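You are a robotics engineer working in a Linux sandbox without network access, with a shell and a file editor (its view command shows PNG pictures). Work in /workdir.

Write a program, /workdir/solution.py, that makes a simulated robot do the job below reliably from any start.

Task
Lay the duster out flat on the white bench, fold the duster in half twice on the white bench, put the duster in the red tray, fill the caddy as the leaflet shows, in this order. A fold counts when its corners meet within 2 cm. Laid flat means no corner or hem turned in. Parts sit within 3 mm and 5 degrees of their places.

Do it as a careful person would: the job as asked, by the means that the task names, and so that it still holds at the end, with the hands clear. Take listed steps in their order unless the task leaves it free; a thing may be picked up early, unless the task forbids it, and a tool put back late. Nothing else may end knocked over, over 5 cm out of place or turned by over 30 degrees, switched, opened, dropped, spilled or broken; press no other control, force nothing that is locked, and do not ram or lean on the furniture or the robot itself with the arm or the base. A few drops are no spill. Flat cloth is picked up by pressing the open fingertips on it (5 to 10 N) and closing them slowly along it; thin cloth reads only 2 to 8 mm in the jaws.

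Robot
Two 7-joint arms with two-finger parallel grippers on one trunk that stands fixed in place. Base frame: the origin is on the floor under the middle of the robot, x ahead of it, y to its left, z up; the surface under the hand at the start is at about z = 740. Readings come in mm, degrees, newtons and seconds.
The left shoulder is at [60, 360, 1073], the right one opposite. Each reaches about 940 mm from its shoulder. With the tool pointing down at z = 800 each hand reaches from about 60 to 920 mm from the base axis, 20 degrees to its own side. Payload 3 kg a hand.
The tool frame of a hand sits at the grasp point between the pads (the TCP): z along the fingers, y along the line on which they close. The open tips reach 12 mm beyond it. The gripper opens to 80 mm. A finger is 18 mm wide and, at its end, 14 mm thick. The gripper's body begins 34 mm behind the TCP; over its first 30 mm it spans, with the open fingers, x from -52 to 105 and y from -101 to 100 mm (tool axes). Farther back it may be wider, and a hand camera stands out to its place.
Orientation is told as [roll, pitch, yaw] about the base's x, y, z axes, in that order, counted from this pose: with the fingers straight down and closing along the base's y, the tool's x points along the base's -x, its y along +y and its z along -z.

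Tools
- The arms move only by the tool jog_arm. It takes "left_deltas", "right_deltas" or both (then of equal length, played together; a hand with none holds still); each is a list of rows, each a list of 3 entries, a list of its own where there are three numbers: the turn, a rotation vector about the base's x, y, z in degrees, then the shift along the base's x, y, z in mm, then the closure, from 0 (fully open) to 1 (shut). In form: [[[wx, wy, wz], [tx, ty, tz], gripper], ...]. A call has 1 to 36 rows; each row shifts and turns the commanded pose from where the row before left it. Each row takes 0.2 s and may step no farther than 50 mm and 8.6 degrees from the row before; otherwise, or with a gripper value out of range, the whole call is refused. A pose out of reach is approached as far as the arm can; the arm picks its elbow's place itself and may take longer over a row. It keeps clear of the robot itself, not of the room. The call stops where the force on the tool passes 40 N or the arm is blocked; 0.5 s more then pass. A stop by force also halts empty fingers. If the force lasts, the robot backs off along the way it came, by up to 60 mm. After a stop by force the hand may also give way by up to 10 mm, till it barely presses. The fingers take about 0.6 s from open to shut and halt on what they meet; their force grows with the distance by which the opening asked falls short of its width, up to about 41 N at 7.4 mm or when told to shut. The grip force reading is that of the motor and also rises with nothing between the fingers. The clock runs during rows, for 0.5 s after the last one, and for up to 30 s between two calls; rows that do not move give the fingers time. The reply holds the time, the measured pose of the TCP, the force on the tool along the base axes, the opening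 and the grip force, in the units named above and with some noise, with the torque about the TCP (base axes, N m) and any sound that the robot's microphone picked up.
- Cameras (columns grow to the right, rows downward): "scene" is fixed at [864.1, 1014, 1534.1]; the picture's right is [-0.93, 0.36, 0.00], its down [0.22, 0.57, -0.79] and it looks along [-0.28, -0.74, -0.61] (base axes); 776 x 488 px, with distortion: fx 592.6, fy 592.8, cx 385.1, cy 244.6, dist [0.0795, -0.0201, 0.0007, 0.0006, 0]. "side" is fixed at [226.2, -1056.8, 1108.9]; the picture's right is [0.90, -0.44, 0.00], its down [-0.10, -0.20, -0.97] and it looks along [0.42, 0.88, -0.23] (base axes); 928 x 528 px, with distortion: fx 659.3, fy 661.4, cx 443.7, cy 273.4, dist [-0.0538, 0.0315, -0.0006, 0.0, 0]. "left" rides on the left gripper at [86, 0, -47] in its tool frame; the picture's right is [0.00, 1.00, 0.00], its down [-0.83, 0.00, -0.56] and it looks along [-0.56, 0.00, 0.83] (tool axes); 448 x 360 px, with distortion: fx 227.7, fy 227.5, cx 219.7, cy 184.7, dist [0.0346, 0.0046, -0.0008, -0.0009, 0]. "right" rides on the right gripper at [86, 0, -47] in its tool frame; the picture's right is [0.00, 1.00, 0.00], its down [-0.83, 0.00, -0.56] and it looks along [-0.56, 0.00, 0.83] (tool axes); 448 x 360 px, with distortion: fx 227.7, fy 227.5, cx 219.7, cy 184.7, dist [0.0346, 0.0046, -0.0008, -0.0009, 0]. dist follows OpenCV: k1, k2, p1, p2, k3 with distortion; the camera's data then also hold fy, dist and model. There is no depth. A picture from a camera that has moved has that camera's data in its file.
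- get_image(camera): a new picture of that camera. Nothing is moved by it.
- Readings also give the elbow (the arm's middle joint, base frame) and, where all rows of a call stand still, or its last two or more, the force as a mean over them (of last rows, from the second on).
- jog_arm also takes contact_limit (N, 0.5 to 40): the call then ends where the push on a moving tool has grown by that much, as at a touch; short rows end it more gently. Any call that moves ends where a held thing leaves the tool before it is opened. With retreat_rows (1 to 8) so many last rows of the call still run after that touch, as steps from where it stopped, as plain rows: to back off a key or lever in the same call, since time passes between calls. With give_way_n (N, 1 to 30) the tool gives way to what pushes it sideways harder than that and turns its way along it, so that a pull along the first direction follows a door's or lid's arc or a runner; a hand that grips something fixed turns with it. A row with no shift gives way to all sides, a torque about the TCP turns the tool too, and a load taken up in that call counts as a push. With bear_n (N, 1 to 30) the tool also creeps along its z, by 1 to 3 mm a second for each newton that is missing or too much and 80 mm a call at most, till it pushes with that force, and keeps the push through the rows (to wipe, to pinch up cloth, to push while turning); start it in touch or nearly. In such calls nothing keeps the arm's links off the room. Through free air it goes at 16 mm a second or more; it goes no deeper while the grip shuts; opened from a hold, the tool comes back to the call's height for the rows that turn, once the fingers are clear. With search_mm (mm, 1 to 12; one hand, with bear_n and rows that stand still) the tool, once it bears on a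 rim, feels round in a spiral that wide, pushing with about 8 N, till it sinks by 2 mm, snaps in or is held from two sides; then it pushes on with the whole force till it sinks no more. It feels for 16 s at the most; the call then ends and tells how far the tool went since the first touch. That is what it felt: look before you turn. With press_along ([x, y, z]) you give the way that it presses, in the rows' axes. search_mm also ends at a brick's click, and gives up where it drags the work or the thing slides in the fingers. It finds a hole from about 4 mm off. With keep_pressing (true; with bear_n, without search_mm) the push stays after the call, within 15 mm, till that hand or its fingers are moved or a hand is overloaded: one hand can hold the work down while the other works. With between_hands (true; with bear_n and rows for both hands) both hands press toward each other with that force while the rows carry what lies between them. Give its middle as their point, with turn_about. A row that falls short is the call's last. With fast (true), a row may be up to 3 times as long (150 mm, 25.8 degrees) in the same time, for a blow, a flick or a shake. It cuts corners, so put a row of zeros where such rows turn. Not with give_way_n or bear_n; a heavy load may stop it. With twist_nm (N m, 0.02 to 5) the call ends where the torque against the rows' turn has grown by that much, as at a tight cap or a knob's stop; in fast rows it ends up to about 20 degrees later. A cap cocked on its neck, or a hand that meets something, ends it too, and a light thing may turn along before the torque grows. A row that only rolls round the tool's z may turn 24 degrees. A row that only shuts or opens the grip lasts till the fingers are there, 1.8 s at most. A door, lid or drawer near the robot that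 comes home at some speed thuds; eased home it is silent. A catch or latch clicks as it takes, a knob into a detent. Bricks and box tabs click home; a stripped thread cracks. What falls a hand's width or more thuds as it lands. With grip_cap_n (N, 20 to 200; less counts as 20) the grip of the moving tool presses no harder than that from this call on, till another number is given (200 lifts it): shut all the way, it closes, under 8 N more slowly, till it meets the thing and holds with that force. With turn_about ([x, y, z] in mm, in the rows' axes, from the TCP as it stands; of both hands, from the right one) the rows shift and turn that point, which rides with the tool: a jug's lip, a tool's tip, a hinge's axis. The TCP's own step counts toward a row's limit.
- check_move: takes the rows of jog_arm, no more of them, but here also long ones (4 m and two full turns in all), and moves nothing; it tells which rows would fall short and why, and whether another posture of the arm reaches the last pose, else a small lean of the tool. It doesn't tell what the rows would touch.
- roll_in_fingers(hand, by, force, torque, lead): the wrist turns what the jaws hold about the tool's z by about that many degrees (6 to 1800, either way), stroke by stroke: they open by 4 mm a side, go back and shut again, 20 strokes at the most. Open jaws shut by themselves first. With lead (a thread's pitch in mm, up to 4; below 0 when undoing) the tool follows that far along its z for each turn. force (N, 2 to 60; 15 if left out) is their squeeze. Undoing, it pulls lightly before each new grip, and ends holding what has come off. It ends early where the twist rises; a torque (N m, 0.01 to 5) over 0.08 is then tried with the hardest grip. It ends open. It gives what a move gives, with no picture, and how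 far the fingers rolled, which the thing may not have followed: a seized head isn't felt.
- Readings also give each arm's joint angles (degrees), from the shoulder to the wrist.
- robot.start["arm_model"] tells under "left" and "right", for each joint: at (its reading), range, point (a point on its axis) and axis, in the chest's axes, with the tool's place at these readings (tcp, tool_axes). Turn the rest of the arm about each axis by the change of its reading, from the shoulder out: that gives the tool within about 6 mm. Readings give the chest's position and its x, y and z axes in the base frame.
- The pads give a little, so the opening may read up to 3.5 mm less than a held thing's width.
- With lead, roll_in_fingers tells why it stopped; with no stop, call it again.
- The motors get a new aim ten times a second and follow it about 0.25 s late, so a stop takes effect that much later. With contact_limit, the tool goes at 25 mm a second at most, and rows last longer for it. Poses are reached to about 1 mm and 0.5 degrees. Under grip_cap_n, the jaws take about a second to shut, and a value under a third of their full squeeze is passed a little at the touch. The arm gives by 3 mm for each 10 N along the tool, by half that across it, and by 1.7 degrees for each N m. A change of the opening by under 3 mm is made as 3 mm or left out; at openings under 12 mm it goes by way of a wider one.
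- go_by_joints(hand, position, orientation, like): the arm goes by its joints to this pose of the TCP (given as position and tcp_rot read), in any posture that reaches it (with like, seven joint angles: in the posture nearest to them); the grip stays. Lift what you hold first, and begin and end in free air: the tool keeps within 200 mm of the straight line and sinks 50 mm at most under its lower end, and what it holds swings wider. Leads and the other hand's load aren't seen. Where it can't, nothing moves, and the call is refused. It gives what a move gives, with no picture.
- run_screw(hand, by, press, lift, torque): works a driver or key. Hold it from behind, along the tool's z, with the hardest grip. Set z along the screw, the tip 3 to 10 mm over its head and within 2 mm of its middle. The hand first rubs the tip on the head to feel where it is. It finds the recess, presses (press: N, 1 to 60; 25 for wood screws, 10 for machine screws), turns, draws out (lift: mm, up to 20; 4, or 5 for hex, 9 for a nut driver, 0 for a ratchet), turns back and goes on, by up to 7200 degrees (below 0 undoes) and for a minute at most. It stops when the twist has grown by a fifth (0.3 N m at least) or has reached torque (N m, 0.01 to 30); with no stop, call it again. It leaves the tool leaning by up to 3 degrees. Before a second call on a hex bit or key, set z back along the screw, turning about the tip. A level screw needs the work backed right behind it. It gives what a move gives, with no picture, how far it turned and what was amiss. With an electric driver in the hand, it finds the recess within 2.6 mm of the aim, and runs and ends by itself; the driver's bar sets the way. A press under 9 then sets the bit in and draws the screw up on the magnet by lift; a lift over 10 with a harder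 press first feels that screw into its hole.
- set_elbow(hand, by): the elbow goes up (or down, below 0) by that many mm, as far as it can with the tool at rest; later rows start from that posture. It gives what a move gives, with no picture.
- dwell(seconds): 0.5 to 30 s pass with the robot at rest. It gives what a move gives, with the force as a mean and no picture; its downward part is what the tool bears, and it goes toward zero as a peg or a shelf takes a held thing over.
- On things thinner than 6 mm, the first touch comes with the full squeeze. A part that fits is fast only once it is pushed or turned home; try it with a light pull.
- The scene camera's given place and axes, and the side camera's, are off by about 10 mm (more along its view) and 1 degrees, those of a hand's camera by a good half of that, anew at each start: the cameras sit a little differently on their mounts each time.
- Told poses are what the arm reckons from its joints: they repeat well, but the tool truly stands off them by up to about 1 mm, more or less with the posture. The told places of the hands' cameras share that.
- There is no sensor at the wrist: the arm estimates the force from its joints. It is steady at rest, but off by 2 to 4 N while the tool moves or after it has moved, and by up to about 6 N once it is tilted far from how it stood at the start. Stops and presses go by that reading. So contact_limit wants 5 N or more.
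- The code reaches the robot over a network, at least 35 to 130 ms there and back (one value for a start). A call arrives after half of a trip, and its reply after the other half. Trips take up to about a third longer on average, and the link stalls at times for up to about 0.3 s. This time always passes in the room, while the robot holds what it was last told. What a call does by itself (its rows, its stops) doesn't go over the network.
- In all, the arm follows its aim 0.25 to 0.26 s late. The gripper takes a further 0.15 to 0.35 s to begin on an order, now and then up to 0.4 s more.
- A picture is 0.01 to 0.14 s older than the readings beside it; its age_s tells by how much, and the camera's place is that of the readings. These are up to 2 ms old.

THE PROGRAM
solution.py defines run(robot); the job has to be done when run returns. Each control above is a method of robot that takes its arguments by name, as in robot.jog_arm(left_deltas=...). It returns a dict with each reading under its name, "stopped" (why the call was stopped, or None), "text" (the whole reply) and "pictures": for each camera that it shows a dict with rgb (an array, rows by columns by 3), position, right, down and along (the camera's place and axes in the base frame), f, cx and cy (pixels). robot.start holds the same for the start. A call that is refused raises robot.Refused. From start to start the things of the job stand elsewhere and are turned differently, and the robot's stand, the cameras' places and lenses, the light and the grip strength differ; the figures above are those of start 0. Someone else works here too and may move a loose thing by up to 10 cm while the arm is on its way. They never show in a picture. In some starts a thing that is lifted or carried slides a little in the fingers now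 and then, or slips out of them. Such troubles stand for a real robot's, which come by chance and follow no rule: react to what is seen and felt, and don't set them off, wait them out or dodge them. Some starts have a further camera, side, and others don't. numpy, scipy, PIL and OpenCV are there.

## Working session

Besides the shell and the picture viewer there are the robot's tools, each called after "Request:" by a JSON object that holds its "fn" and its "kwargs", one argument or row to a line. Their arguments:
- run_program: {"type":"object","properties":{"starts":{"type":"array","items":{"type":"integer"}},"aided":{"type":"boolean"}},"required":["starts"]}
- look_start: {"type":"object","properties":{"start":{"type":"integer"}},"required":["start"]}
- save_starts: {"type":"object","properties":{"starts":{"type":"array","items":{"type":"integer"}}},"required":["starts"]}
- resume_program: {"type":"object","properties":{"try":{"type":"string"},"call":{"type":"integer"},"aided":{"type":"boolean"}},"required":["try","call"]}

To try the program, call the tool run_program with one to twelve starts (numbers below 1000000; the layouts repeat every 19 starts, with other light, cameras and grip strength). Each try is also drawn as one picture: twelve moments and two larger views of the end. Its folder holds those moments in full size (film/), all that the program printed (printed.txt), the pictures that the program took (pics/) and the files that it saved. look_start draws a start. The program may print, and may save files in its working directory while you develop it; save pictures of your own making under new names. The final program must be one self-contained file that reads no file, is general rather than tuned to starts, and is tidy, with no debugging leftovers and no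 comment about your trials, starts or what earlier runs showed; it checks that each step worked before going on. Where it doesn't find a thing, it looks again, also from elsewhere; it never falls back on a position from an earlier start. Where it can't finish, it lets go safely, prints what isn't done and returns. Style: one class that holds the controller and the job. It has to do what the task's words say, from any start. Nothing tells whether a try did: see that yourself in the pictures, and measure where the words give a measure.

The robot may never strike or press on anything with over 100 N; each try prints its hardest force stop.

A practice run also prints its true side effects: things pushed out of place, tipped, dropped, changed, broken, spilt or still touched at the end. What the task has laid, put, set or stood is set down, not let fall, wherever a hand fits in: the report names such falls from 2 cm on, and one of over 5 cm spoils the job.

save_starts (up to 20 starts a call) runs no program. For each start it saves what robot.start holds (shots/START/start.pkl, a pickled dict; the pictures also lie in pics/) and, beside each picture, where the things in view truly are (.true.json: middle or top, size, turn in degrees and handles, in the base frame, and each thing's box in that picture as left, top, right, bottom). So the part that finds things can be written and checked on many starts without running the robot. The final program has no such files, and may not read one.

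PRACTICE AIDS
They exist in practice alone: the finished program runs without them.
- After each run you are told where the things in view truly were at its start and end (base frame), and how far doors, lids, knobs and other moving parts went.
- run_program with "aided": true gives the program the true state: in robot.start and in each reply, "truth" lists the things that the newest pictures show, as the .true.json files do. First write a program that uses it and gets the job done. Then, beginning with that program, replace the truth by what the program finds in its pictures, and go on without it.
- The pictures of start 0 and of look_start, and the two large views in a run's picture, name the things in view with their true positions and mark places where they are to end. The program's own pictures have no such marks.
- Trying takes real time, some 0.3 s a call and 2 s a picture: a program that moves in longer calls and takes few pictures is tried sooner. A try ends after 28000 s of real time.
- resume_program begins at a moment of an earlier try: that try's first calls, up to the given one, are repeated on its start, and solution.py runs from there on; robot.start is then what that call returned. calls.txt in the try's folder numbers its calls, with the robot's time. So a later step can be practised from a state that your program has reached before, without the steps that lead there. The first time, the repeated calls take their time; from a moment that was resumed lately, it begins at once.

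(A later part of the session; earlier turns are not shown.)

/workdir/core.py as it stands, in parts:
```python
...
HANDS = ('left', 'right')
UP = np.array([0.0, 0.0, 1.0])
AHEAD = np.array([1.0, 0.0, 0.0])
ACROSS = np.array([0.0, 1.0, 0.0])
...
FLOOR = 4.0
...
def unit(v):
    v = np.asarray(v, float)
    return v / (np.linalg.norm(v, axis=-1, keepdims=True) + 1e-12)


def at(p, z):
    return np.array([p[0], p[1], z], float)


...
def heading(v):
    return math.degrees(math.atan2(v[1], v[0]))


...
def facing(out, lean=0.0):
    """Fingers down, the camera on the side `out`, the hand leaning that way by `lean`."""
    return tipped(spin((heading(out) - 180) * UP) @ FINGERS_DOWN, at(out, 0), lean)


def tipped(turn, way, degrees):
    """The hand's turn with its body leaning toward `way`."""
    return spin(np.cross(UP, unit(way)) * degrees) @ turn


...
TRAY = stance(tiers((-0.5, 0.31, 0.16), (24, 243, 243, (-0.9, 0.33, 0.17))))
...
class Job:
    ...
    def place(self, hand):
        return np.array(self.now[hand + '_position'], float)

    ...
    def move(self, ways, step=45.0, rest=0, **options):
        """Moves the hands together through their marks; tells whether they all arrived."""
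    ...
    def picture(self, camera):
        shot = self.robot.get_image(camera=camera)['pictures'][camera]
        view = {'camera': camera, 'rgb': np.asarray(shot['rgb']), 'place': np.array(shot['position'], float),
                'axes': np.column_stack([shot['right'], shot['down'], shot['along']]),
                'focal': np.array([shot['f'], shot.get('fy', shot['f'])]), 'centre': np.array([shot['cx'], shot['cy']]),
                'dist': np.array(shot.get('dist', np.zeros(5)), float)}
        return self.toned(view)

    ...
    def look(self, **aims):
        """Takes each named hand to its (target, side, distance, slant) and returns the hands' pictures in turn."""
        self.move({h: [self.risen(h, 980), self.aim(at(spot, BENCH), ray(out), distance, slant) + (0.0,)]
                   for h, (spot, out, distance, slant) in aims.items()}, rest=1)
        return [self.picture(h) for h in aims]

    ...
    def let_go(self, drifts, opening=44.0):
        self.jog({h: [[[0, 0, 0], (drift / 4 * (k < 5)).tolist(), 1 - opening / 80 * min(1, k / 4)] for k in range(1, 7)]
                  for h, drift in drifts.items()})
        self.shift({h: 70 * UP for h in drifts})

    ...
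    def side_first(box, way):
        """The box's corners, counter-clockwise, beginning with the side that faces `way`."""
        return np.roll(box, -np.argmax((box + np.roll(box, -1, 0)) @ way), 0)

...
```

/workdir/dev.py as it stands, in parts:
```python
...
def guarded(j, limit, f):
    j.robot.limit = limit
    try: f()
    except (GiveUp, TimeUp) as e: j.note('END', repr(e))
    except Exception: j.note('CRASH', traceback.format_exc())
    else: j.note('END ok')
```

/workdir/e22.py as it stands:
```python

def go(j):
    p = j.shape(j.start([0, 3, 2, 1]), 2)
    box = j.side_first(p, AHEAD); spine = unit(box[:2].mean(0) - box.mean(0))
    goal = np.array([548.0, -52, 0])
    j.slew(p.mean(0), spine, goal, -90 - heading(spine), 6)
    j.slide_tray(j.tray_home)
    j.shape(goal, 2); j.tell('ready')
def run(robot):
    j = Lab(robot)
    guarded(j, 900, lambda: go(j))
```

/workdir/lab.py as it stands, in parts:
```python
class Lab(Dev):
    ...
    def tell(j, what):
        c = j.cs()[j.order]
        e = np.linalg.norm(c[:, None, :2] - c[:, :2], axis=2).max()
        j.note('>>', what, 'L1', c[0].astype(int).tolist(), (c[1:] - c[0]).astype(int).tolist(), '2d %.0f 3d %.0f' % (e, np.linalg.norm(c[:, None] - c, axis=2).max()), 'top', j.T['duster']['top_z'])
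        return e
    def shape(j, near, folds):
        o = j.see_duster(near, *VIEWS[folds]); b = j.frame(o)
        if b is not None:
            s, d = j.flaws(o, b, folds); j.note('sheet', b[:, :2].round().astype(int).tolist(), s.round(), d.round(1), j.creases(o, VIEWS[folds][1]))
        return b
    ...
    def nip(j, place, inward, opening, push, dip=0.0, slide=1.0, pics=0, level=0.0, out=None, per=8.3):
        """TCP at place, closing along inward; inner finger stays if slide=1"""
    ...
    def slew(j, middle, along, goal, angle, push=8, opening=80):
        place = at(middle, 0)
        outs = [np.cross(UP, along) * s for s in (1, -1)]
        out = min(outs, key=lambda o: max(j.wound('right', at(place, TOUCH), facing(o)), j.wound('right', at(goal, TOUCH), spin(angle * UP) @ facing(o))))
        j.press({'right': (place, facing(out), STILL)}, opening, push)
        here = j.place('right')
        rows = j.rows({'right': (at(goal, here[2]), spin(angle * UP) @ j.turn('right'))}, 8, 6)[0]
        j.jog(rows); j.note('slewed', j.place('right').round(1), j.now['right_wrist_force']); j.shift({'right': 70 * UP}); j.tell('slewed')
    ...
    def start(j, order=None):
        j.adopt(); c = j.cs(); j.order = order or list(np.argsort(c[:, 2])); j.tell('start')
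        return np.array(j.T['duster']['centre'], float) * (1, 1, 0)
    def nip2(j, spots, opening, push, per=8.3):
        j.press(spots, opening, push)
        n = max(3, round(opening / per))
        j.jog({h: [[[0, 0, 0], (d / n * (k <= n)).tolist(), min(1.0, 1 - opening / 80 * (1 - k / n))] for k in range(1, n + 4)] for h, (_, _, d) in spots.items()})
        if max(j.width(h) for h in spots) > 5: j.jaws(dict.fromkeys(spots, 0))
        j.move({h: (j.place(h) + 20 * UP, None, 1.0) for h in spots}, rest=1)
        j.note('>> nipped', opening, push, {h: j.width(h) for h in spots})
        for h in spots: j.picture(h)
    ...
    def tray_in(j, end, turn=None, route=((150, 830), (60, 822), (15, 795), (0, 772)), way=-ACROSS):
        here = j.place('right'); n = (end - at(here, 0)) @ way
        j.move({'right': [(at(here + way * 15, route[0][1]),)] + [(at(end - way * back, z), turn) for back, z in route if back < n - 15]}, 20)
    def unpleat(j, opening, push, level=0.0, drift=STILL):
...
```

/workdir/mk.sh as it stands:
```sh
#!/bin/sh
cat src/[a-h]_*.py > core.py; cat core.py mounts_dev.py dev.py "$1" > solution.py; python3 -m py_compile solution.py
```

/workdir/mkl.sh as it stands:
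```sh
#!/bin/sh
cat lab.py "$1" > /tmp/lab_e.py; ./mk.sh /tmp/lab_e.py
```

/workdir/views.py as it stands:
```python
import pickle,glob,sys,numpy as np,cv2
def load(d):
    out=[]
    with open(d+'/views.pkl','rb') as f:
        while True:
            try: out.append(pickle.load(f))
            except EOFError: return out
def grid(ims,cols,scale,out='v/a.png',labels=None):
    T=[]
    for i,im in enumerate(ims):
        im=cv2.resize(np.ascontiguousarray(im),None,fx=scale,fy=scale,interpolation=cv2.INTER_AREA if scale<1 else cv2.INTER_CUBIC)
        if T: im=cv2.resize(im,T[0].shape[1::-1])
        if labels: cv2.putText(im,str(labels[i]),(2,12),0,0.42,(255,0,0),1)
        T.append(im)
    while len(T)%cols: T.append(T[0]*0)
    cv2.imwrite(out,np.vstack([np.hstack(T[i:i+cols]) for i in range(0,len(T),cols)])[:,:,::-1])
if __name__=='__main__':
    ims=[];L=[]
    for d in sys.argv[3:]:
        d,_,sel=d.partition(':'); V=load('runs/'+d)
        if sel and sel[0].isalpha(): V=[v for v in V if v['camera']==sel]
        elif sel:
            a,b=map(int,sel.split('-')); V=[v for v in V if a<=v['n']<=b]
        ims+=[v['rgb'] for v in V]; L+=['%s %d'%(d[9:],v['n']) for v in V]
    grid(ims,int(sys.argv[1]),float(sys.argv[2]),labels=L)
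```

View /workdir/v/a.png

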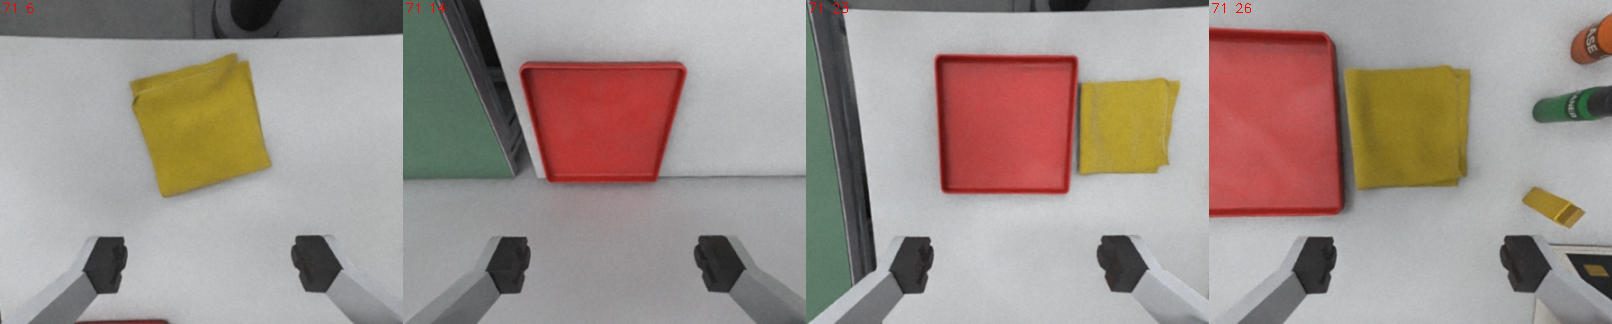

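```bash
cd /workdir; cat >> lab.py <<'E'
    def staged(j):
        p = j.shape(j.start([0, 3, 2, 1]), 2); j.things['tray'] = TRAY, j.tray_home.copy()
        return p
    def finish(j, what):
        j.tell(what); j.shape(j.tray_home, 2); j.look(right=(j.tray_home, 130, 260, 40))
E
cat > st.tpl <<'E'

def go(j):
    p = j.staged(); box = j.side_first(p, -ACROSS); T = j.tray_home   # spine first
    spine = box[:2].mean(0); u = unit(p.mean(0) - spine); v = unit(box[1] - box[0])
    K = @K@
    if K == 1:   # pleat on the spine, closing along it
        j.nip(spine + u * 16, v, 64, 15, 0, 0.0, out=-u); j.tell('nipped'); j.picture('right')
        j.tray_in(T - ACROSS * 66); j.tell('hauled'); j.unpleat(70, 8, FLOOR)
    if K == 2:   # pleat in the middle, closing across the spine
        j.nip(p.mean(0), u, 80, 20, 0, 0.0); j.tell('nipped'); j.picture('right')
        j.tray_in(T, route=((190, 850), (150, 880), (0, 880), (0, 772))); j.tell('hauled'); j.unpleat(80, 8, FLOOR)
    if K == 3:   # pleat near the spine, both fingers on the cloth
        j.nip(spine + u * 50, u, 64, 18, 0, 0.0); j.tell('nipped'); j.picture('right')
        j.tray_in(T - ACROSS * 33); j.tell('hauled'); j.unpleat(70, 8, FLOOR)
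    j.finish('released')
def run(robot):
    j = Lab(robot)
    guarded(j, 900, lambda: go(j))
E
cat > k.sh <<'E'
#!/bin/sh
sed "s/@K@/$2/" $1 > e22.py; ./mkl.sh e22.py
E
cat > show.sh <<'E'
#!/bin/sh
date; for d in $(ls runs | tail -$1); do echo $d; grep -E '>>|SHORT|STOP|CRASH|Error|NOREACH|reopen|sheet' runs/$d/log.txt | grep -v '>> start' | cut -c1-170; done
E
chmod +x k.sh show.sh; ./k.sh st.tpl 1
```

```text
(no output)
```

Request:
{"fn": "resume_program", "kwargs": {
  "try": "035_start71",
  "call": 201,
  "aided": true
}}

```text
start 71: the program ran to its end; ended at 407 s after 27 calls; force stops 0; side effects: none; picture: runs/036_start71/film.png
truly, at the start (base frame, mm): duster middle [607.0, -3.0, 762.0], its own corners [[516.0, 66.0, 750.0], [580.0, -25.0, 741.0], [570.0, -127.0, 741.0], [670.0, 80.0, 741.0]], 26% lying open; white bench top [698.0, 50.0, 740.0], turned -90.0 degrees; red tray top [548.0, -275.0, 744.0], turned -90.0 degrees; cleaning caddy middle [620.0, 453.0, 757.0], turned 106.0 degrees; alcohol bottle middle [478.0, 473.0, 792.0], turned 65.0 degrees; swab tube middle [490.0, 606.0, 791.0], turned 148.0 degrees; contact cleaner can middle [523.0, 144.0, 794.0], turned -116.0 degrees; inspection loupe middle [450.0, 317.0, 769.0], turned 26.0 degrees; abrasive block middle [518.0, 225.0, 772.0], turned 93.0 degrees; grease pot middle [440.0, 192.0, 770.0], turned -119.0 degrees; terminal brush middle [653.0, 139.0, 781.0], turned -38.0 degrees; leaflet middle [835.0, 369.0, 873.0], turned -92.0 degrees; red tray middle [548.0, -275.0, 752.0], turned -90.0 degrees
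truly, at the end (base frame, mm): duster middle [540.0, -269.0, 759.0], its own corners [[538.0, -187.0, 745.0], [453.0, -231.0, 756.0], [467.0, -193.0, 745.0], [515.0, -190.0, 745.0]], 19% lying open; white bench top [698.0, 50.0, 740.0], turned -90.0 degrees; red tray top [547.0, -275.0, 744.0], turned -91.0 degrees; cleaning caddy middle [620.0, 453.0, 757.0], turned 106.0 degrees; alcohol bottle middle [478.0, 473.0, 792.0], turned 65.0 degrees; swab tube middle [490.0, 606.0, 791.0], turned 148.0 degrees; contact cleaner can middle [523.0, 144.0, 794.0], turned -116.0 degrees; inspection loupe middle [450.0, 317.0, 769.0], turned 26.0 degrees; abrasive block middle [518.0, 225.0, 772.0], turned 93.0 degrees; grease pot middle [440.0, 192.0, 770.0], turned -119.0 degrees; terminal brush middle [653.0, 139.0, 781.0], turned -38.0 degrees; red tray middle [547.0, -275.0, 752.0], turned -91.0 degrees
```

```bash
cd /workdir; ./k.sh st.tpl 2
```

```text
(no output)
```

Request:
{"fn": "resume_program", "kwargs": {
  "try": "035_start71",
  "call": 201,
  "aided": true
}}

```text
start 71: the program ran to its end; ended at 402 s after 29 calls; force stops 0; side effects: none; picture: runs/037_start71/film.png
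truly, at the start (base frame, mm): duster middle [607.0, -3.0, 762.0], its own corners [[516.0, 66.0, 750.0], [580.0, -25.0, 741.0], [570.0, -127.0, 741.0], [670.0, 80.0, 741.0]], 26% lying open; white bench top [698.0, 50.0, 740.0], turned -90.0 degrees; red tray top [548.0, -275.0, 744.0], turned -90.0 degrees; cleaning caddy middle [620.0, 453.0, 757.0], turned 106.0 degrees; alcohol bottle middle [478.0, 473.0, 792.0], turned 65.0 degrees; swab tube middle [490.0, 606.0, 791.0], turned 148.0 degrees; contact cleaner can middle [523.0, 144.0, 794.0], turned -116.0 degrees; inspection loupe middle [450.0, 317.0, 769.0], turned 26.0 degrees; abrasive block middle [518.0, 225.0, 772.0], turned 93.0 degrees; grease pot middle [440.0, 192.0, 770.0], turned -119.0 degrees; terminal brush middle [653.0, 139.0, 781.0], turned -38.0 degrees; leaflet middle [835.0, 369.0, 873.0], turned -92.0 degrees; red tray middle [548.0, -275.0, 752.0], turned -90.0 degrees
truly, at the end (base frame, mm): duster middle [547.0, -277.0, 761.0], its own corners [[487.0, -268.0, 745.0], [485.0, -217.0, 751.0], [487.0, -261.0, 745.0], [495.0, -268.0, 746.0]], 16% lying open; white bench top [698.0, 50.0, 740.0], turned -90.0 degrees; red tray top [547.0, -275.0, 744.0], turned -91.0 degrees; cleaning caddy middle [620.0, 453.0, 757.0], turned 106.0 degrees; alcohol bottle middle [478.0, 473.0, 792.0], turned 65.0 degrees; swab tube middle [490.0, 606.0, 791.0], turned 148.0 degrees; contact cleaner can middle [523.0, 144.0, 794.0], turned -116.0 degrees; inspection loupe middle [450.0, 317.0, 769.0], turned 26.0 degrees; abrasive block middle [518.0, 225.0, 772.0], turned 93.0 degrees; grease pot middle [440.0, 192.0, 770.0], turned -119.0 degrees; terminal brush middle [653.0, 139.0, 781.0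], turned -38.0 degrees; red tray middle [547.0, -275.0, 752.0], turned -91.0 degrees
```

```bash
cd /workdir; ./k.sh st.tpl 3
```

```text
(no output)
```

Request:
{"fn": "resume_program", "kwargs": {
  "try": "035_start71",
  "call": 201,
  "aided": true
}}

```text
start 71: the program ran to its end; ended at 411 s after 28 calls; force stops 0; side effects: none; picture: runs/038_start71/film.png
truly, at the start (base frame, mm): duster middle [607.0, -3.0, 762.0], its own corners [[516.0, 66.0, 750.0], [580.0, -25.0, 741.0], [570.0, -127.0, 741.0], [670.0, 80.0, 741.0]], 26% lying open; white bench top [698.0, 50.0, 740.0], turned -90.0 degrees; red tray top [548.0, -275.0, 744.0], turned -90.0 degrees; cleaning caddy middle [620.0, 453.0, 757.0], turned 106.0 degrees; alcohol bottle middle [478.0, 473.0, 792.0], turned 65.0 degrees; swab tube middle [490.0, 606.0, 791.0], turned 148.0 degrees; contact cleaner can middle [523.0, 144.0, 794.0], turned -116.0 degrees; inspection loupe middle [450.0, 317.0, 769.0], turned 26.0 degrees; abrasive block middle [518.0, 225.0, 772.0], turned 93.0 degrees; grease pot middle [440.0, 192.0, 770.0], turned -119.0 degrees; terminal brush middle [653.0, 139.0, 781.0], turned -38.0 degrees; leaflet middle [835.0, 369.0, 873.0], turned -92.0 degrees; red tray middle [548.0, -275.0, 752.0], turned -90.0 degrees
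truly, at the end (base frame, mm): duster middle [536.0, -262.0, 751.0], its own corners [[437.0, -184.0, 745.0], [476.0, -225.0, 760.0], [469.0, -197.0, 753.0], [438.0, -188.0, 750.0]], 26% lying open; white bench top [698.0, 50.0, 740.0], turned -90.0 degrees; red tray top [547.0, -275.0, 744.0], turned -91.0 degrees; cleaning caddy middle [620.0, 453.0, 757.0], turned 106.0 degrees; alcohol bottle middle [478.0, 473.0, 792.0], turned 65.0 degrees; swab tube middle [490.0, 606.0, 791.0], turned 148.0 degrees; contact cleaner can middle [523.0, 144.0, 794.0], turned -116.0 degrees; inspection loupe middle [450.0, 317.0, 769.0], turned 26.0 degrees; abrasive block middle [518.0, 225.0, 772.0], turned 93.0 degrees; grease pot middle [440.0, 192.0, 770.0], turned -119.0 degrees; terminal brush middle [653.0, 139.0, 781.0], turned -38.0 degrees; red tray middle [547.0, -275.0, 752.0], turned -91.0 degrees
```

```bash
cd /workdir; ./show.sh 3; python3 views.py 3 0.9 $(for d in $(ls runs | tail -3); do echo $d:9-99; done)
```

```text
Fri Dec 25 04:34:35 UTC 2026
036_start71
[  6 367.1|  23] sheet [[464, 31], [467, -142], [633, -134], [633, 31]] [9. 1. 1. 4.] [ 5.3  2.2  3.4 12.5] 265
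[ 12 386.2| 103] >> nipped 64 15 0 0.0 w 7.3
[ 13 386.2| 110] >> nipped L1 [465, 15, 741] [[-1, -6, 1], [-3, 9, 7], [4, -16, 16]] 2d 26 3d 27 top 784.0
[ 16 390.5| 148] >> hauled L1 [537, -185, 745] [[-22, -3, 0], [-71, -6, 0], [-83, -43, 10]] 2d 93 3d 94 top 792.0
[ 19 394.6| 171] reopen at [ 549.1 -340.8  763.8] 9.8
[ 22 399.7| 204] >> released L1 [538, -187, 745] [[-23, -3, 0], [-71, -6, 0], [-85, -44, 11]] 2d 96 3d 96 top 793.0
[ 25 404.2| 214] sheet [[447, -199], [497, -342], [609, -343], [600, -186]] [-13. -53.  -8. -12.] [25.9 13.8 21.3  7.8] 554
037_start71
[  6 367.2|  22] sheet [[464, 31], [467, -142], [633, -135], [633, 31]] [9. 1. 1. 4.] [ 5.1  2.1  3.3 12.4] 207
[ 13 379.2|  76] SHORT {'right': ([549.0, -54.0, 767.0], [552.0, -50.0, 777.0])} []
[ 13 379.2|  76] >> nipped 80 20 0 0.0 w 5.7
[ 14 379.2|  82] >> nipped L1 [488, 9, 741] [[-1, -2, 1], [16, 7, 8], [5, -13, 15]] 2d 23 3d 24 top 798.0
[ 17 384.7| 133] >> hauled L1 [487, -267, 745] [[4, 2, 0], [-1, 6, 0], [5, 47, 11]] 2d 47 3d 49 top 803.0
[ 21 390.3| 165] reopen at [ 550.2 -275.   765.2] 9.8
[ 23 396.4| 197] SHORT {'right': ([547.0, -275.0, 829.0], [551.0, -276.0, 838.0])} []
[ 24 396.4| 203] >> released L1 [487, -268, 745] [[8, 0, 1], [0, 7, 0], [-2, 51, 6]] 2d 52 3d 52 top 800.0
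[ 27 398.9| 209] sheet [[614, -225], [464, -220], [461, -331], [644, -323]] [-15. -54.  18. -63.] [16.9 13.5 10.9 23.8] 716
038_start71
[  6 367.2|  23] sheet [[463, 31], [467, -142], [633, -135], [632, 31]] [9. 1. 1. 4.] [ 5.3  2.   3.3 12.5] 353
[ 11 375.8|  54] STOP stopped in row 2 (right hand): the held thing left the tool; the commanded pose is now the [551. -87. 757.] [0.0, 0.0, 3.0]
[ 13 382.4|  90] >> nipped 64 18 0 0.0 w 3.4
[ 14 382.4|  96] >> nipped L1 [469, 22, 741] [[-2, -6, 3], [12, 2, 9], [18, -31, 17]] 2d 36 3d 40 top 797.0
[ 17 386.5| 130] >> hauled L1 [437, -184, 745] [[1, -4, 6], [33, -16, 9], [44, -47, 16]] 2d 64 3d 66 top 798.0
[ 20 390.7| 153] reopen at [ 549.5 -307.3  761.9] 7.6
[ 23 405.4| 237] >> released L1 [437, -184, 745] [[1, -4, 5], [32, -13, 8], [39, -41, 15]] 2d 57 3d 59 top 787.0
[ 26 408.1| 244] sheet [[439, -185], [471, -353], [632, -314], [609, -154]] [ 6.  1. -4.  7.] [ 3.4  7.5 13.3 11.1] 2031
```

View /workdir/v/a.png

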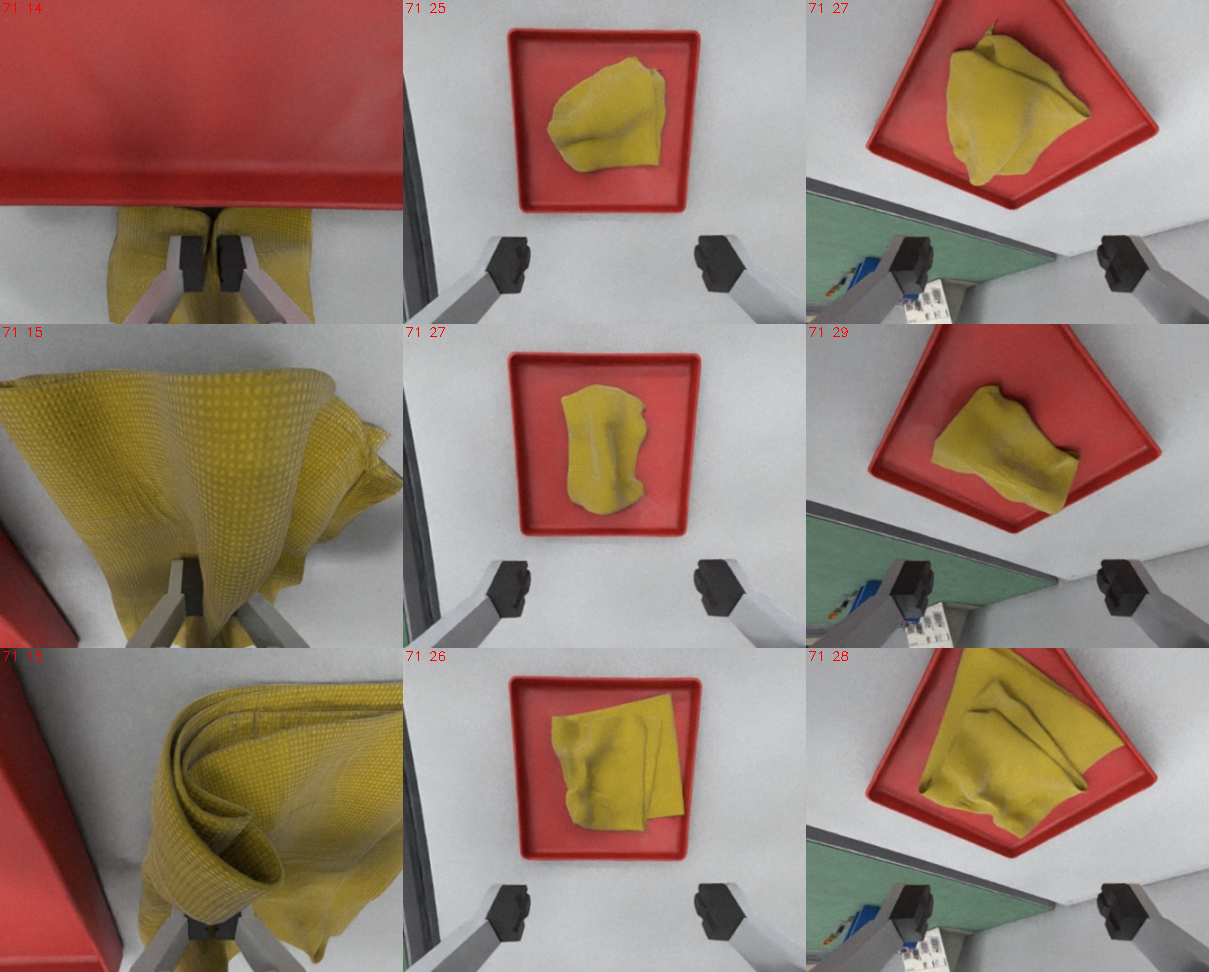

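```bash
cd /workdir
cat > st.tpl <<'E'

def go(j):
    p = j.staged(); box = j.side_first(p, -ACROSS); T = j.tray_home   # spine first: near right, far right, far left, near left
    K = @K@
    if K == 1:   # one hand, open corner, along the diagonal
        tip = box[3]; u = unit(p.mean(0) - tip)
        j.nip(tip + u * 20, u, 64, 14, 2.0, 1.0, pics=2); j.tell('nipped')
        here = j.place('right'); d = unit([-0.25, -1, 0])
        j.move({'right': [(at(here, 800),), (at(here + (-50, 10, 0), 815),), (at(here + (-95, 20, 0), 772),)]}, 15); j.tell('hauled')
        j.let_go({'right': -u * 8}, 36); j.tell('released'); j.shape(p.mean(0) - 60 * AHEAD, 2)
    if K == 2:   # both hands at the ends side
        goal = np.array([660.0, -45, 0]); ends = unit(box[2:].mean(0) - p.mean(0))
        j.slew(p.mean(0), ends, goal, 180 - heading(ends), 6)
        p = j.shape(goal, 2); box = j.side_first(p, -AHEAD)
        held = box[:2]; along = unit(held[0] - held[1]); inward = np.cross(along, UP)
        spots = {h: (at(q - s * along * 13 + inward * 12, 1.5), tipped(facing(s * along, 6), -inward, 2), inward * 25) for h, q, s in zip(HANDS, held, (1, -1))}
        j.nip2(spots, 50, 14); j.tell('nipped')
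        j.move({h: [(at(j.place(h) - inward * d, z),) for d, z in ((15, 815), (120, 820), (170, 795), (190, 768))] for h in HANDS}, 20); j.tell('hauled')
        j.let_go({h: -inward * 8 for h in HANDS}, 36); j.tell('released'); j.shape(goal - inward * 170, 2)
def run(robot):
    j = Lab(robot)
    guarded(j, 900, lambda: go(j))
E
./k.sh st.tpl 1
```

```text
(no output)
```

Request:
{"fn": "resume_program", "kwargs": {
  "try": "035_start71",
  "call": 201,
  "aided": true
}}

```text
start 71: the program ran to its end; ended at 392 s after 27 calls; force stops 0; side effects: none; picture: runs/039_start71/film.png
truly, at the start (base frame, mm): duster middle [607.0, -3.0, 762.0], its own corners [[516.0, 66.0, 750.0], [580.0, -25.0, 741.0], [570.0, -127.0, 741.0], [670.0, 80.0, 741.0]], 26% lying open; white bench top [698.0, 50.0, 740.0], turned -90.0 degrees; red tray top [548.0, -275.0, 744.0], turned -90.0 degrees; cleaning caddy middle [620.0, 453.0, 757.0], turned 106.0 degrees; alcohol bottle middle [478.0, 473.0, 792.0], turned 65.0 degrees; swab tube middle [490.0, 606.0, 791.0], turned 148.0 degrees; contact cleaner can middle [523.0, 144.0, 794.0], turned -116.0 degrees; inspection loupe middle [450.0, 317.0, 769.0], turned 26.0 degrees; abrasive block middle [518.0, 225.0, 772.0], turned 93.0 degrees; grease pot middle [440.0, 192.0, 770.0], turned -119.0 degrees; terminal brush middle [653.0, 139.0, 781.0], turned -38.0 degrees; leaflet middle [835.0, 369.0, 873.0], turned -92.0 degrees; red tray middle [548.0, -275.0, 752.0], turned -90.0 degrees
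truly, at the end (base frame, mm): duster middle [464.0, -21.0, 744.0], its own corners [[382.0, 26.0, 741.0], [362.0, 25.0, 752.0], [360.0, 44.0, 743.0], [379.0, 27.0, 742.0]], 29% lying open; white bench top [698.0, 50.0, 740.0], turned -90.0 degrees; red tray top [547.0, -275.0, 744.0], turned -91.0 degrees; cleaning caddy middle [620.0, 453.0, 757.0], turned 106.0 degrees; alcohol bottle middle [478.0, 473.0, 792.0], turned 65.0 degrees; swab tube middle [490.0, 606.0, 791.0], turned 148.0 degrees; contact cleaner can middle [523.0, 144.0, 794.0], turned -116.0 degrees; inspection loupe middle [450.0, 317.0, 769.0], turned 26.0 degrees; abrasive block middle [518.0, 225.0, 772.0], turned 93.0 degrees; grease pot middle [440.0, 192.0, 770.0], turned -119.0 degrees; terminal brush middle [653.0, 139.0, 781.0], turned -38.0 degrees; red tray middle [547.0, -275.0, 752.0], turned -91.0 degrees
```

```bash
cd /workdir; ./k.sh st.tpl 2
```

```text
(no output)
```

Request:
{"fn": "resume_program", "kwargs": {
  "try": "035_start71",
  "call": 201,
  "aided": true
}}

```text
start 71: the program ran to its end; ended at 409 s after 34 calls; force stops 0; side effects: none; picture: runs/040_start71/film.png
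truly, at the start (base frame, mm): duster middle [607.0, -3.0, 762.0], its own corners [[516.0, 66.0, 750.0], [580.0, -25.0, 741.0], [570.0, -127.0, 741.0], [670.0, 80.0, 741.0]], 26% lying open; white bench top [698.0, 50.0, 740.0], turned -90.0 degrees; red tray top [548.0, -275.0, 744.0], turned -90.0 degrees; cleaning caddy middle [620.0, 453.0, 757.0], turned 106.0 degrees; alcohol bottle middle [478.0, 473.0, 792.0], turned 65.0 degrees; swab tube middle [490.0, 606.0, 791.0], turned 148.0 degrees; contact cleaner can middle [523.0, 144.0, 794.0], turned -116.0 degrees; inspection loupe middle [450.0, 317.0, 769.0], turned 26.0 degrees; abrasive block middle [518.0, 225.0, 772.0], turned 93.0 degrees; grease pot middle [440.0, 192.0, 770.0], turned -119.0 degrees; terminal brush middle [653.0, 139.0, 781.0], turned -38.0 degrees; leaflet middle [835.0, 369.0, 873.0], turned -92.0 degrees; red tray middle [548.0, -275.0, 752.0], turned -90.0 degrees
truly, at the end (base frame, mm): duster middle [476.0, -34.0, 744.0], its own corners [[409.0, -106.0, 741.0], [400.0, -122.0, 752.0], [387.0, -116.0, 741.0], [411.0, -110.0, 742.0]], 27% lying open; white bench top [698.0, 50.0, 740.0], turned -90.0 degrees; red tray top [547.0, -275.0, 744.0], turned -91.0 degrees; cleaning caddy middle [620.0, 453.0, 757.0], turned 106.0 degrees; alcohol bottle middle [478.0, 473.0, 792.0], turned 65.0 degrees; swab tube middle [490.0, 606.0, 791.0], turned 148.0 degrees; contact cleaner can middle [523.0, 144.0, 794.0], turned -116.0 degrees; inspection loupe middle [450.0, 317.0, 769.0], turned 26.0 degrees; abrasive block middle [518.0, 225.0, 772.0], turned 93.0 degrees; grease pot middle [440.0, 192.0, 770.0], turned -119.0 degrees; terminal brush middle [653.0, 139.0, 781.0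], turned -38.0 degrees; red tray middle [547.0, -275.0, 752.0], turned -91.0 degrees
```

```bash
cd /workdir; ./show.sh 2; python3 views.py 5 0.8 $(for d in $(ls runs | tail -2); do echo $d:9-99; done)
```

```text
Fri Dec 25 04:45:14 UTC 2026
039_start71
[  6 367.2|  22] sheet [[463, 31], [467, -142], [633, -135], [632, 31]] [9. 1. 1. 4.] [ 5.4  2.1  3.2 12.5] 238
[ 18 381.7| 101] >> nipped 64 14 2.0 1.0 w 3.4
[ 19 381.7| 107] >> nipped L1 [473, 22, 741] [[22, -32, 22], [31, -23, 45], [27, -29, 46]] 2d 40 3d 61 top 787.0
[ 21 385.0| 131] >> hauled L1 [384, 25, 741] [[16, -15, 26], [25, -5, 49], [20, -11, 50]] 2d 25 3d 55 top 791.0
[ 24 387.9| 152] >> released L1 [382, 26, 741] [[-3, 1, 1], [-22, 18, 2], [-20, -1, 11]] 2d 28 3d 28 top 760.0
[ 27 391.6| 160] sheet [[355, 41], [414, -128], [576, -74], [523, 89]] [14.  6.  7. 10.] [11.4  2.   4.1 16.8] 162
040_start71
[  6 367.2|  23] sheet [[464, 32], [467, -142], [633, -135], [633, 31]] [9. 2. 1. 4.] [ 4.7  2.1  3.3 12.3] 320
[ 12 377.6|  74] >> slewed L1 [576, -123, 741] [[7, -3, 1], [-8, 0, 8], [17, 2, 16]] 2d 25 3d 26 top 768.0
[ 14 381.8|  79] SHORT {'left': ([419.0, 230.0, 1080.0], [420.0, 230.0, 1080.0]), 'right': ([712.0, -46.0, 965.0], [719.0, -45.0, 972.0])} ['row 12 (row 12: the arm is st
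[ 15 381.8|  82] sheet [[568, -129], [742, -131], [742, 34], [576, 39]] [ 8. -0.  1.  3.] [ 6.3  2.6  4.  11.7] 32
[ 23 397.0| 143] SHORT {'left': ([612.0, 24.0, 768.0], [613.0, 22.0, 778.0]), 'right': ([606.0, -118.0, 769.0], [606.0, -118.0, 777.0])} []
[ 23 397.0| 143] >> nipped 50 14 {'left': 3.4, 'right': 3.1}
[ 26 397.0| 158] >> nipped L1 [584, -112, 741] [[5, -4, 4], [21, -14, 30], [22, -18, 30]] 2d 28 3d 41 top 786.0
[ 28 400.8| 183] >> hauled L1 [410, -105, 741] [[2, -4, 0], [5, -13, 30], [6, -17, 29]] 2d 18 3d 34 top 785.0
[ 31 403.8| 204] >> released L1 [409, -106, 741] [[2, -4, 1], [-22, -10, 0], [-9, -16, 11]] 2d 25 3d 25 top 762.0
[ 34 408.3| 213] sheet [[556, 56], [385, 46], [391, -124], [564, -112]] [6. 6. 8. 3.] [2.1 7.4 9.1 1.6] 0
```

View /workdir/v/a.png

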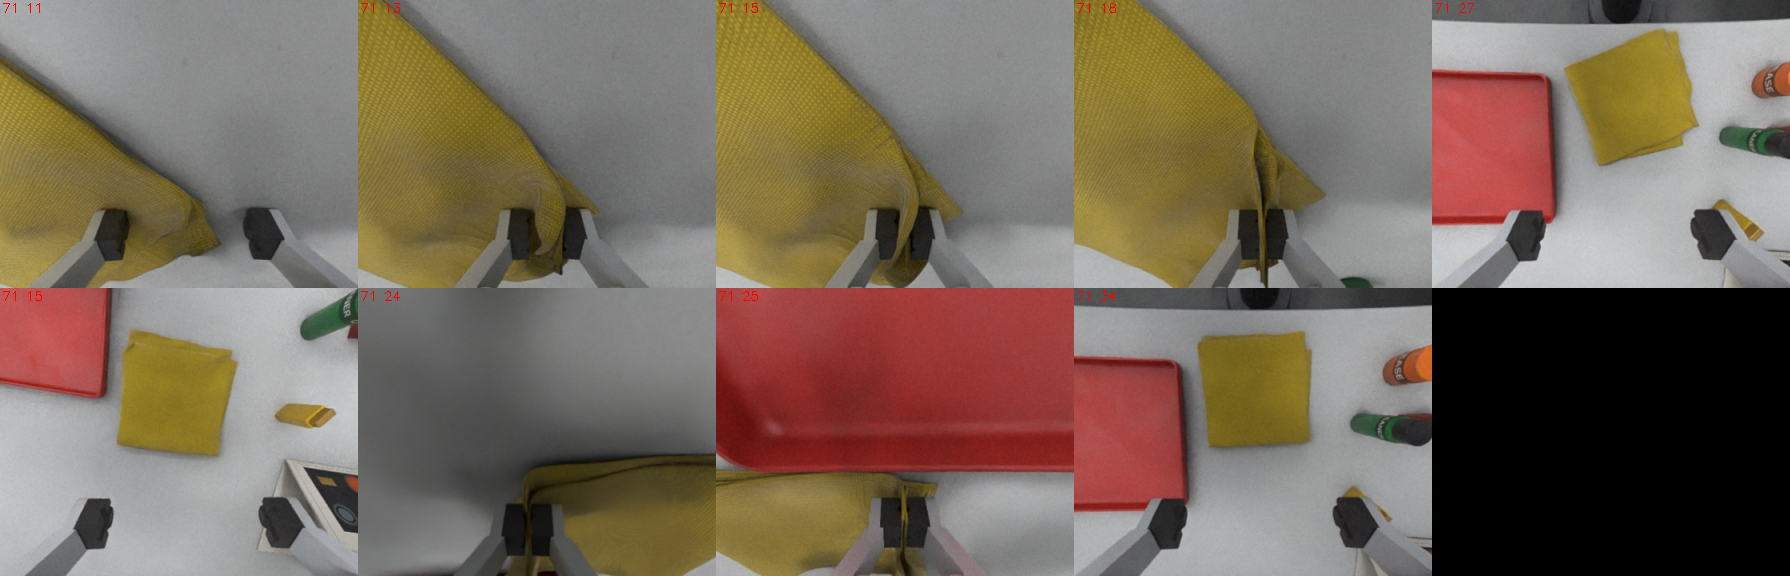

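```bash
cd /workdir; cat > st.tpl <<'E'

def go(j):
    p = j.staged(); box = j.side_first(p, -ACROSS); T = j.tray_home   # spine first: near right, far right, far left, near left
    edge = box[1:3].mean(0); u = unit(p.mean(0) - edge)
    j.nip(at(edge + u * 10, 0), u, 50, 20, 0.0, 1.0, pics=2, level=2.0); j.tell('crease nipped')
    here = j.place('right')
    j.move({'right': [(at(here, 800),), (at(here + (20, 25, 0), 815),), (at(here + (45, 30, 0), 770),)]}, 15); j.tell('hauled')
    j.let_go({'right': -u * 8}, 36); j.tell('released'); p = j.shape(p.mean(0) + 30 * ACROSS, 2)
    box = j.side_first(p, -ACROSS); edge = box[:2].mean(0); u = unit(p.mean(0) - edge)
    j.nip(at(edge + u * 8, 0), u, 46, 20, 0.0, 1.0, pics=2, level=2.0); j.tell('spine nipped')
    j.tray_in(T - ACROSS * 50); j.tell('hauled'); j.let_go({'right': -u * 8}, 36); j.finish('released')
def run(robot):
    j = Lab(robot)
    guarded(j, 900, lambda: go(j))
E
./k.sh st.tpl 1
```

```text
(no output)
```

Request:
{"fn": "resume_program", "kwargs": {
  "try": "035_start71",
  "call": 201,
  "aided": true
}}

```text
start 71: the program ran to its end; ended at 419 s after 50 calls; force stops 0; side effects: none; picture: runs/041_start71/film.png
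truly, at the start (base frame, mm): duster middle [607.0, -3.0, 762.0], its own corners [[516.0, 66.0, 750.0], [580.0, -25.0, 741.0], [570.0, -127.0, 741.0], [670.0, 80.0, 741.0]], 26% lying open; white bench top [698.0, 50.0, 740.0], turned -90.0 degrees; red tray top [548.0, -275.0, 744.0], turned -90.0 degrees; cleaning caddy middle [620.0, 453.0, 757.0], turned 106.0 degrees; alcohol bottle middle [478.0, 473.0, 792.0], turned 65.0 degrees; swab tube middle [490.0, 606.0, 791.0], turned 148.0 degrees; contact cleaner can middle [523.0, 144.0, 794.0], turned -116.0 degrees; inspection loupe middle [450.0, 317.0, 769.0], turned 26.0 degrees; abrasive block middle [518.0, 225.0, 772.0], turned 93.0 degrees; grease pot middle [440.0, 192.0, 770.0], turned -119.0 degrees; terminal brush middle [653.0, 139.0, 781.0], turned -38.0 degrees; leaflet middle [835.0, 369.0, 873.0], turned -92.0 degrees; red tray middle [548.0, -275.0, 752.0], turned -90.0 degrees
truly, at the end (base frame, mm): duster middle [544.0, -263.0, 749.0], its own corners [[454.0, -189.0, 745.0], [476.0, -209.0, 761.0], [468.0, -183.0, 754.0], [453.0, -194.0, 747.0]], 26% lying open; white bench top [698.0, 50.0, 740.0], turned -90.0 degrees; red tray top [547.0, -275.0, 744.0], turned -91.0 degrees; cleaning caddy middle [620.0, 453.0, 757.0], turned 106.0 degrees; alcohol bottle middle [478.0, 473.0, 792.0], turned 65.0 degrees; swab tube middle [490.0, 606.0, 791.0], turned 148.0 degrees; contact cleaner can middle [523.0, 144.0, 794.0], turned -116.0 degrees; inspection loupe middle [450.0, 317.0, 769.0], turned 26.0 degrees; abrasive block middle [518.0, 225.0, 772.0], turned 93.0 degrees; grease pot middle [440.0, 192.0, 770.0], turned -119.0 degrees; terminal brush middle [653.0, 139.0, 781.0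], turned -38.0 degrees; red tray middle [547.0, -275.0, 752.0], turned -91.0 degrees
```

```bash
cd /workdir; d=$(ls runs | tail -1); grep -E 'press|part' runs/$d/log.txt; ./show.sh 1; python3 views.py 5 0.8 $d:9-99
```

```text
[  9 374.8|  40] press {'right': (755.9, -12.1)}
[ 10 376.0|  47] press {'right': (755.6, -7.1)}
[ 11 377.2|  54] press {'right': (755.3, -1.5)}
[ 13 379.5|  70] part 8.3 [606.2 -51.4 755.8] [5.6, 1.3, 14.1]
[ 15 381.0|  81] part 2.9 [601.3 -51.3 755.6] [2.9, 0.1, 14.1]
[ 30 398.5| 161] press {'right': (755.5, -12.5)}
[ 31 399.7| 165] press {'right': (755.2, -7.0)}
[ 32 400.9| 171] press {'right': (755.0, -1.1)}
[ 34 403.1| 186] part 8.1 [593.1 -93.  756.2] [-0.1, -0.8, 1.0]
[ 36 404.6| 197] part 3.4 [592.1 -88.8 756.2] [1.1, -1.0, 2.4]
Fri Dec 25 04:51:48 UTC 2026
041_start71
[  6 367.2|  24] sheet [[464, 31], [467, -142], [633, -135], [632, 31]] [9. 1. 1. 4.] [ 5.3  2.1  3.3 12.5] 260
[ 17 382.2|  89] SHORT {'right': ([598.0, -53.0, 767.0], [601.0, -51.0, 776.0])} []
[ 18 382.2|  94] >> nipped 50 20 0.0 1.0 w 2.9
[ 19 382.2| 100] >> crease nipped L1 [472, 25, 741] [[-2, -6, 1], [-1, 9, 8], [2, -15, 16]] 2d 24 3d 25 top 801.0
[ 21 385.1| 122] >> hauled L1 [475, 17, 741] [[0, -6, 2], [17, 25, 2], [34, 0, 15]] 2d 35 3d 37 top 783.0
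[ 24 388.0| 140] >> released L1 [475, 17, 741] [[0, -6, 2], [17, 25, 1], [32, 2, 15]] 2d 35 3d 35 top 774.0
[ 27 392.7| 149] sheet [[477, 32], [514, -138], [672, -97], [647, 67]] [ 9. -2.  1.  9.] [17.5  5.4  7.1  9.5] 561
[ 34 403.1| 186] STOP stopped in row 5 (right hand): the held thing left the tool; the commanded pose is now the [593. -93. 756.] [-0.1, -0.8, 1.0]
[ 39 405.8| 211] >> nipped 46 20 0.0 1.0 w 3.4
[ 40 405.8| 218] >> spine nipped L1 [475, 13, 741] [[1, -5, 3], [17, 28, 2], [32, 5, 15]] 2d 37 3d 37 top 785.0
[ 42 410.2| 245] >> hauled L1 [454, -188, 745] [[-1, -6, 2], [14, 5, 8], [22, -20, 16]] 2d 30 3d 34 top 781.0
[ 45 413.2| 259] >> released L1 [454, -189, 745] [[-1, -5, 2], [14, 6, 9], [22, -20, 16]] 2d 30 3d 34 top 773.0
[ 48 416.2| 265] sheet [[453, -184], [474, -353], [636, -340], [628, -176]] [ 6. -3. -2. 10.] [8.  2.9 4.1 5.2] 654
```

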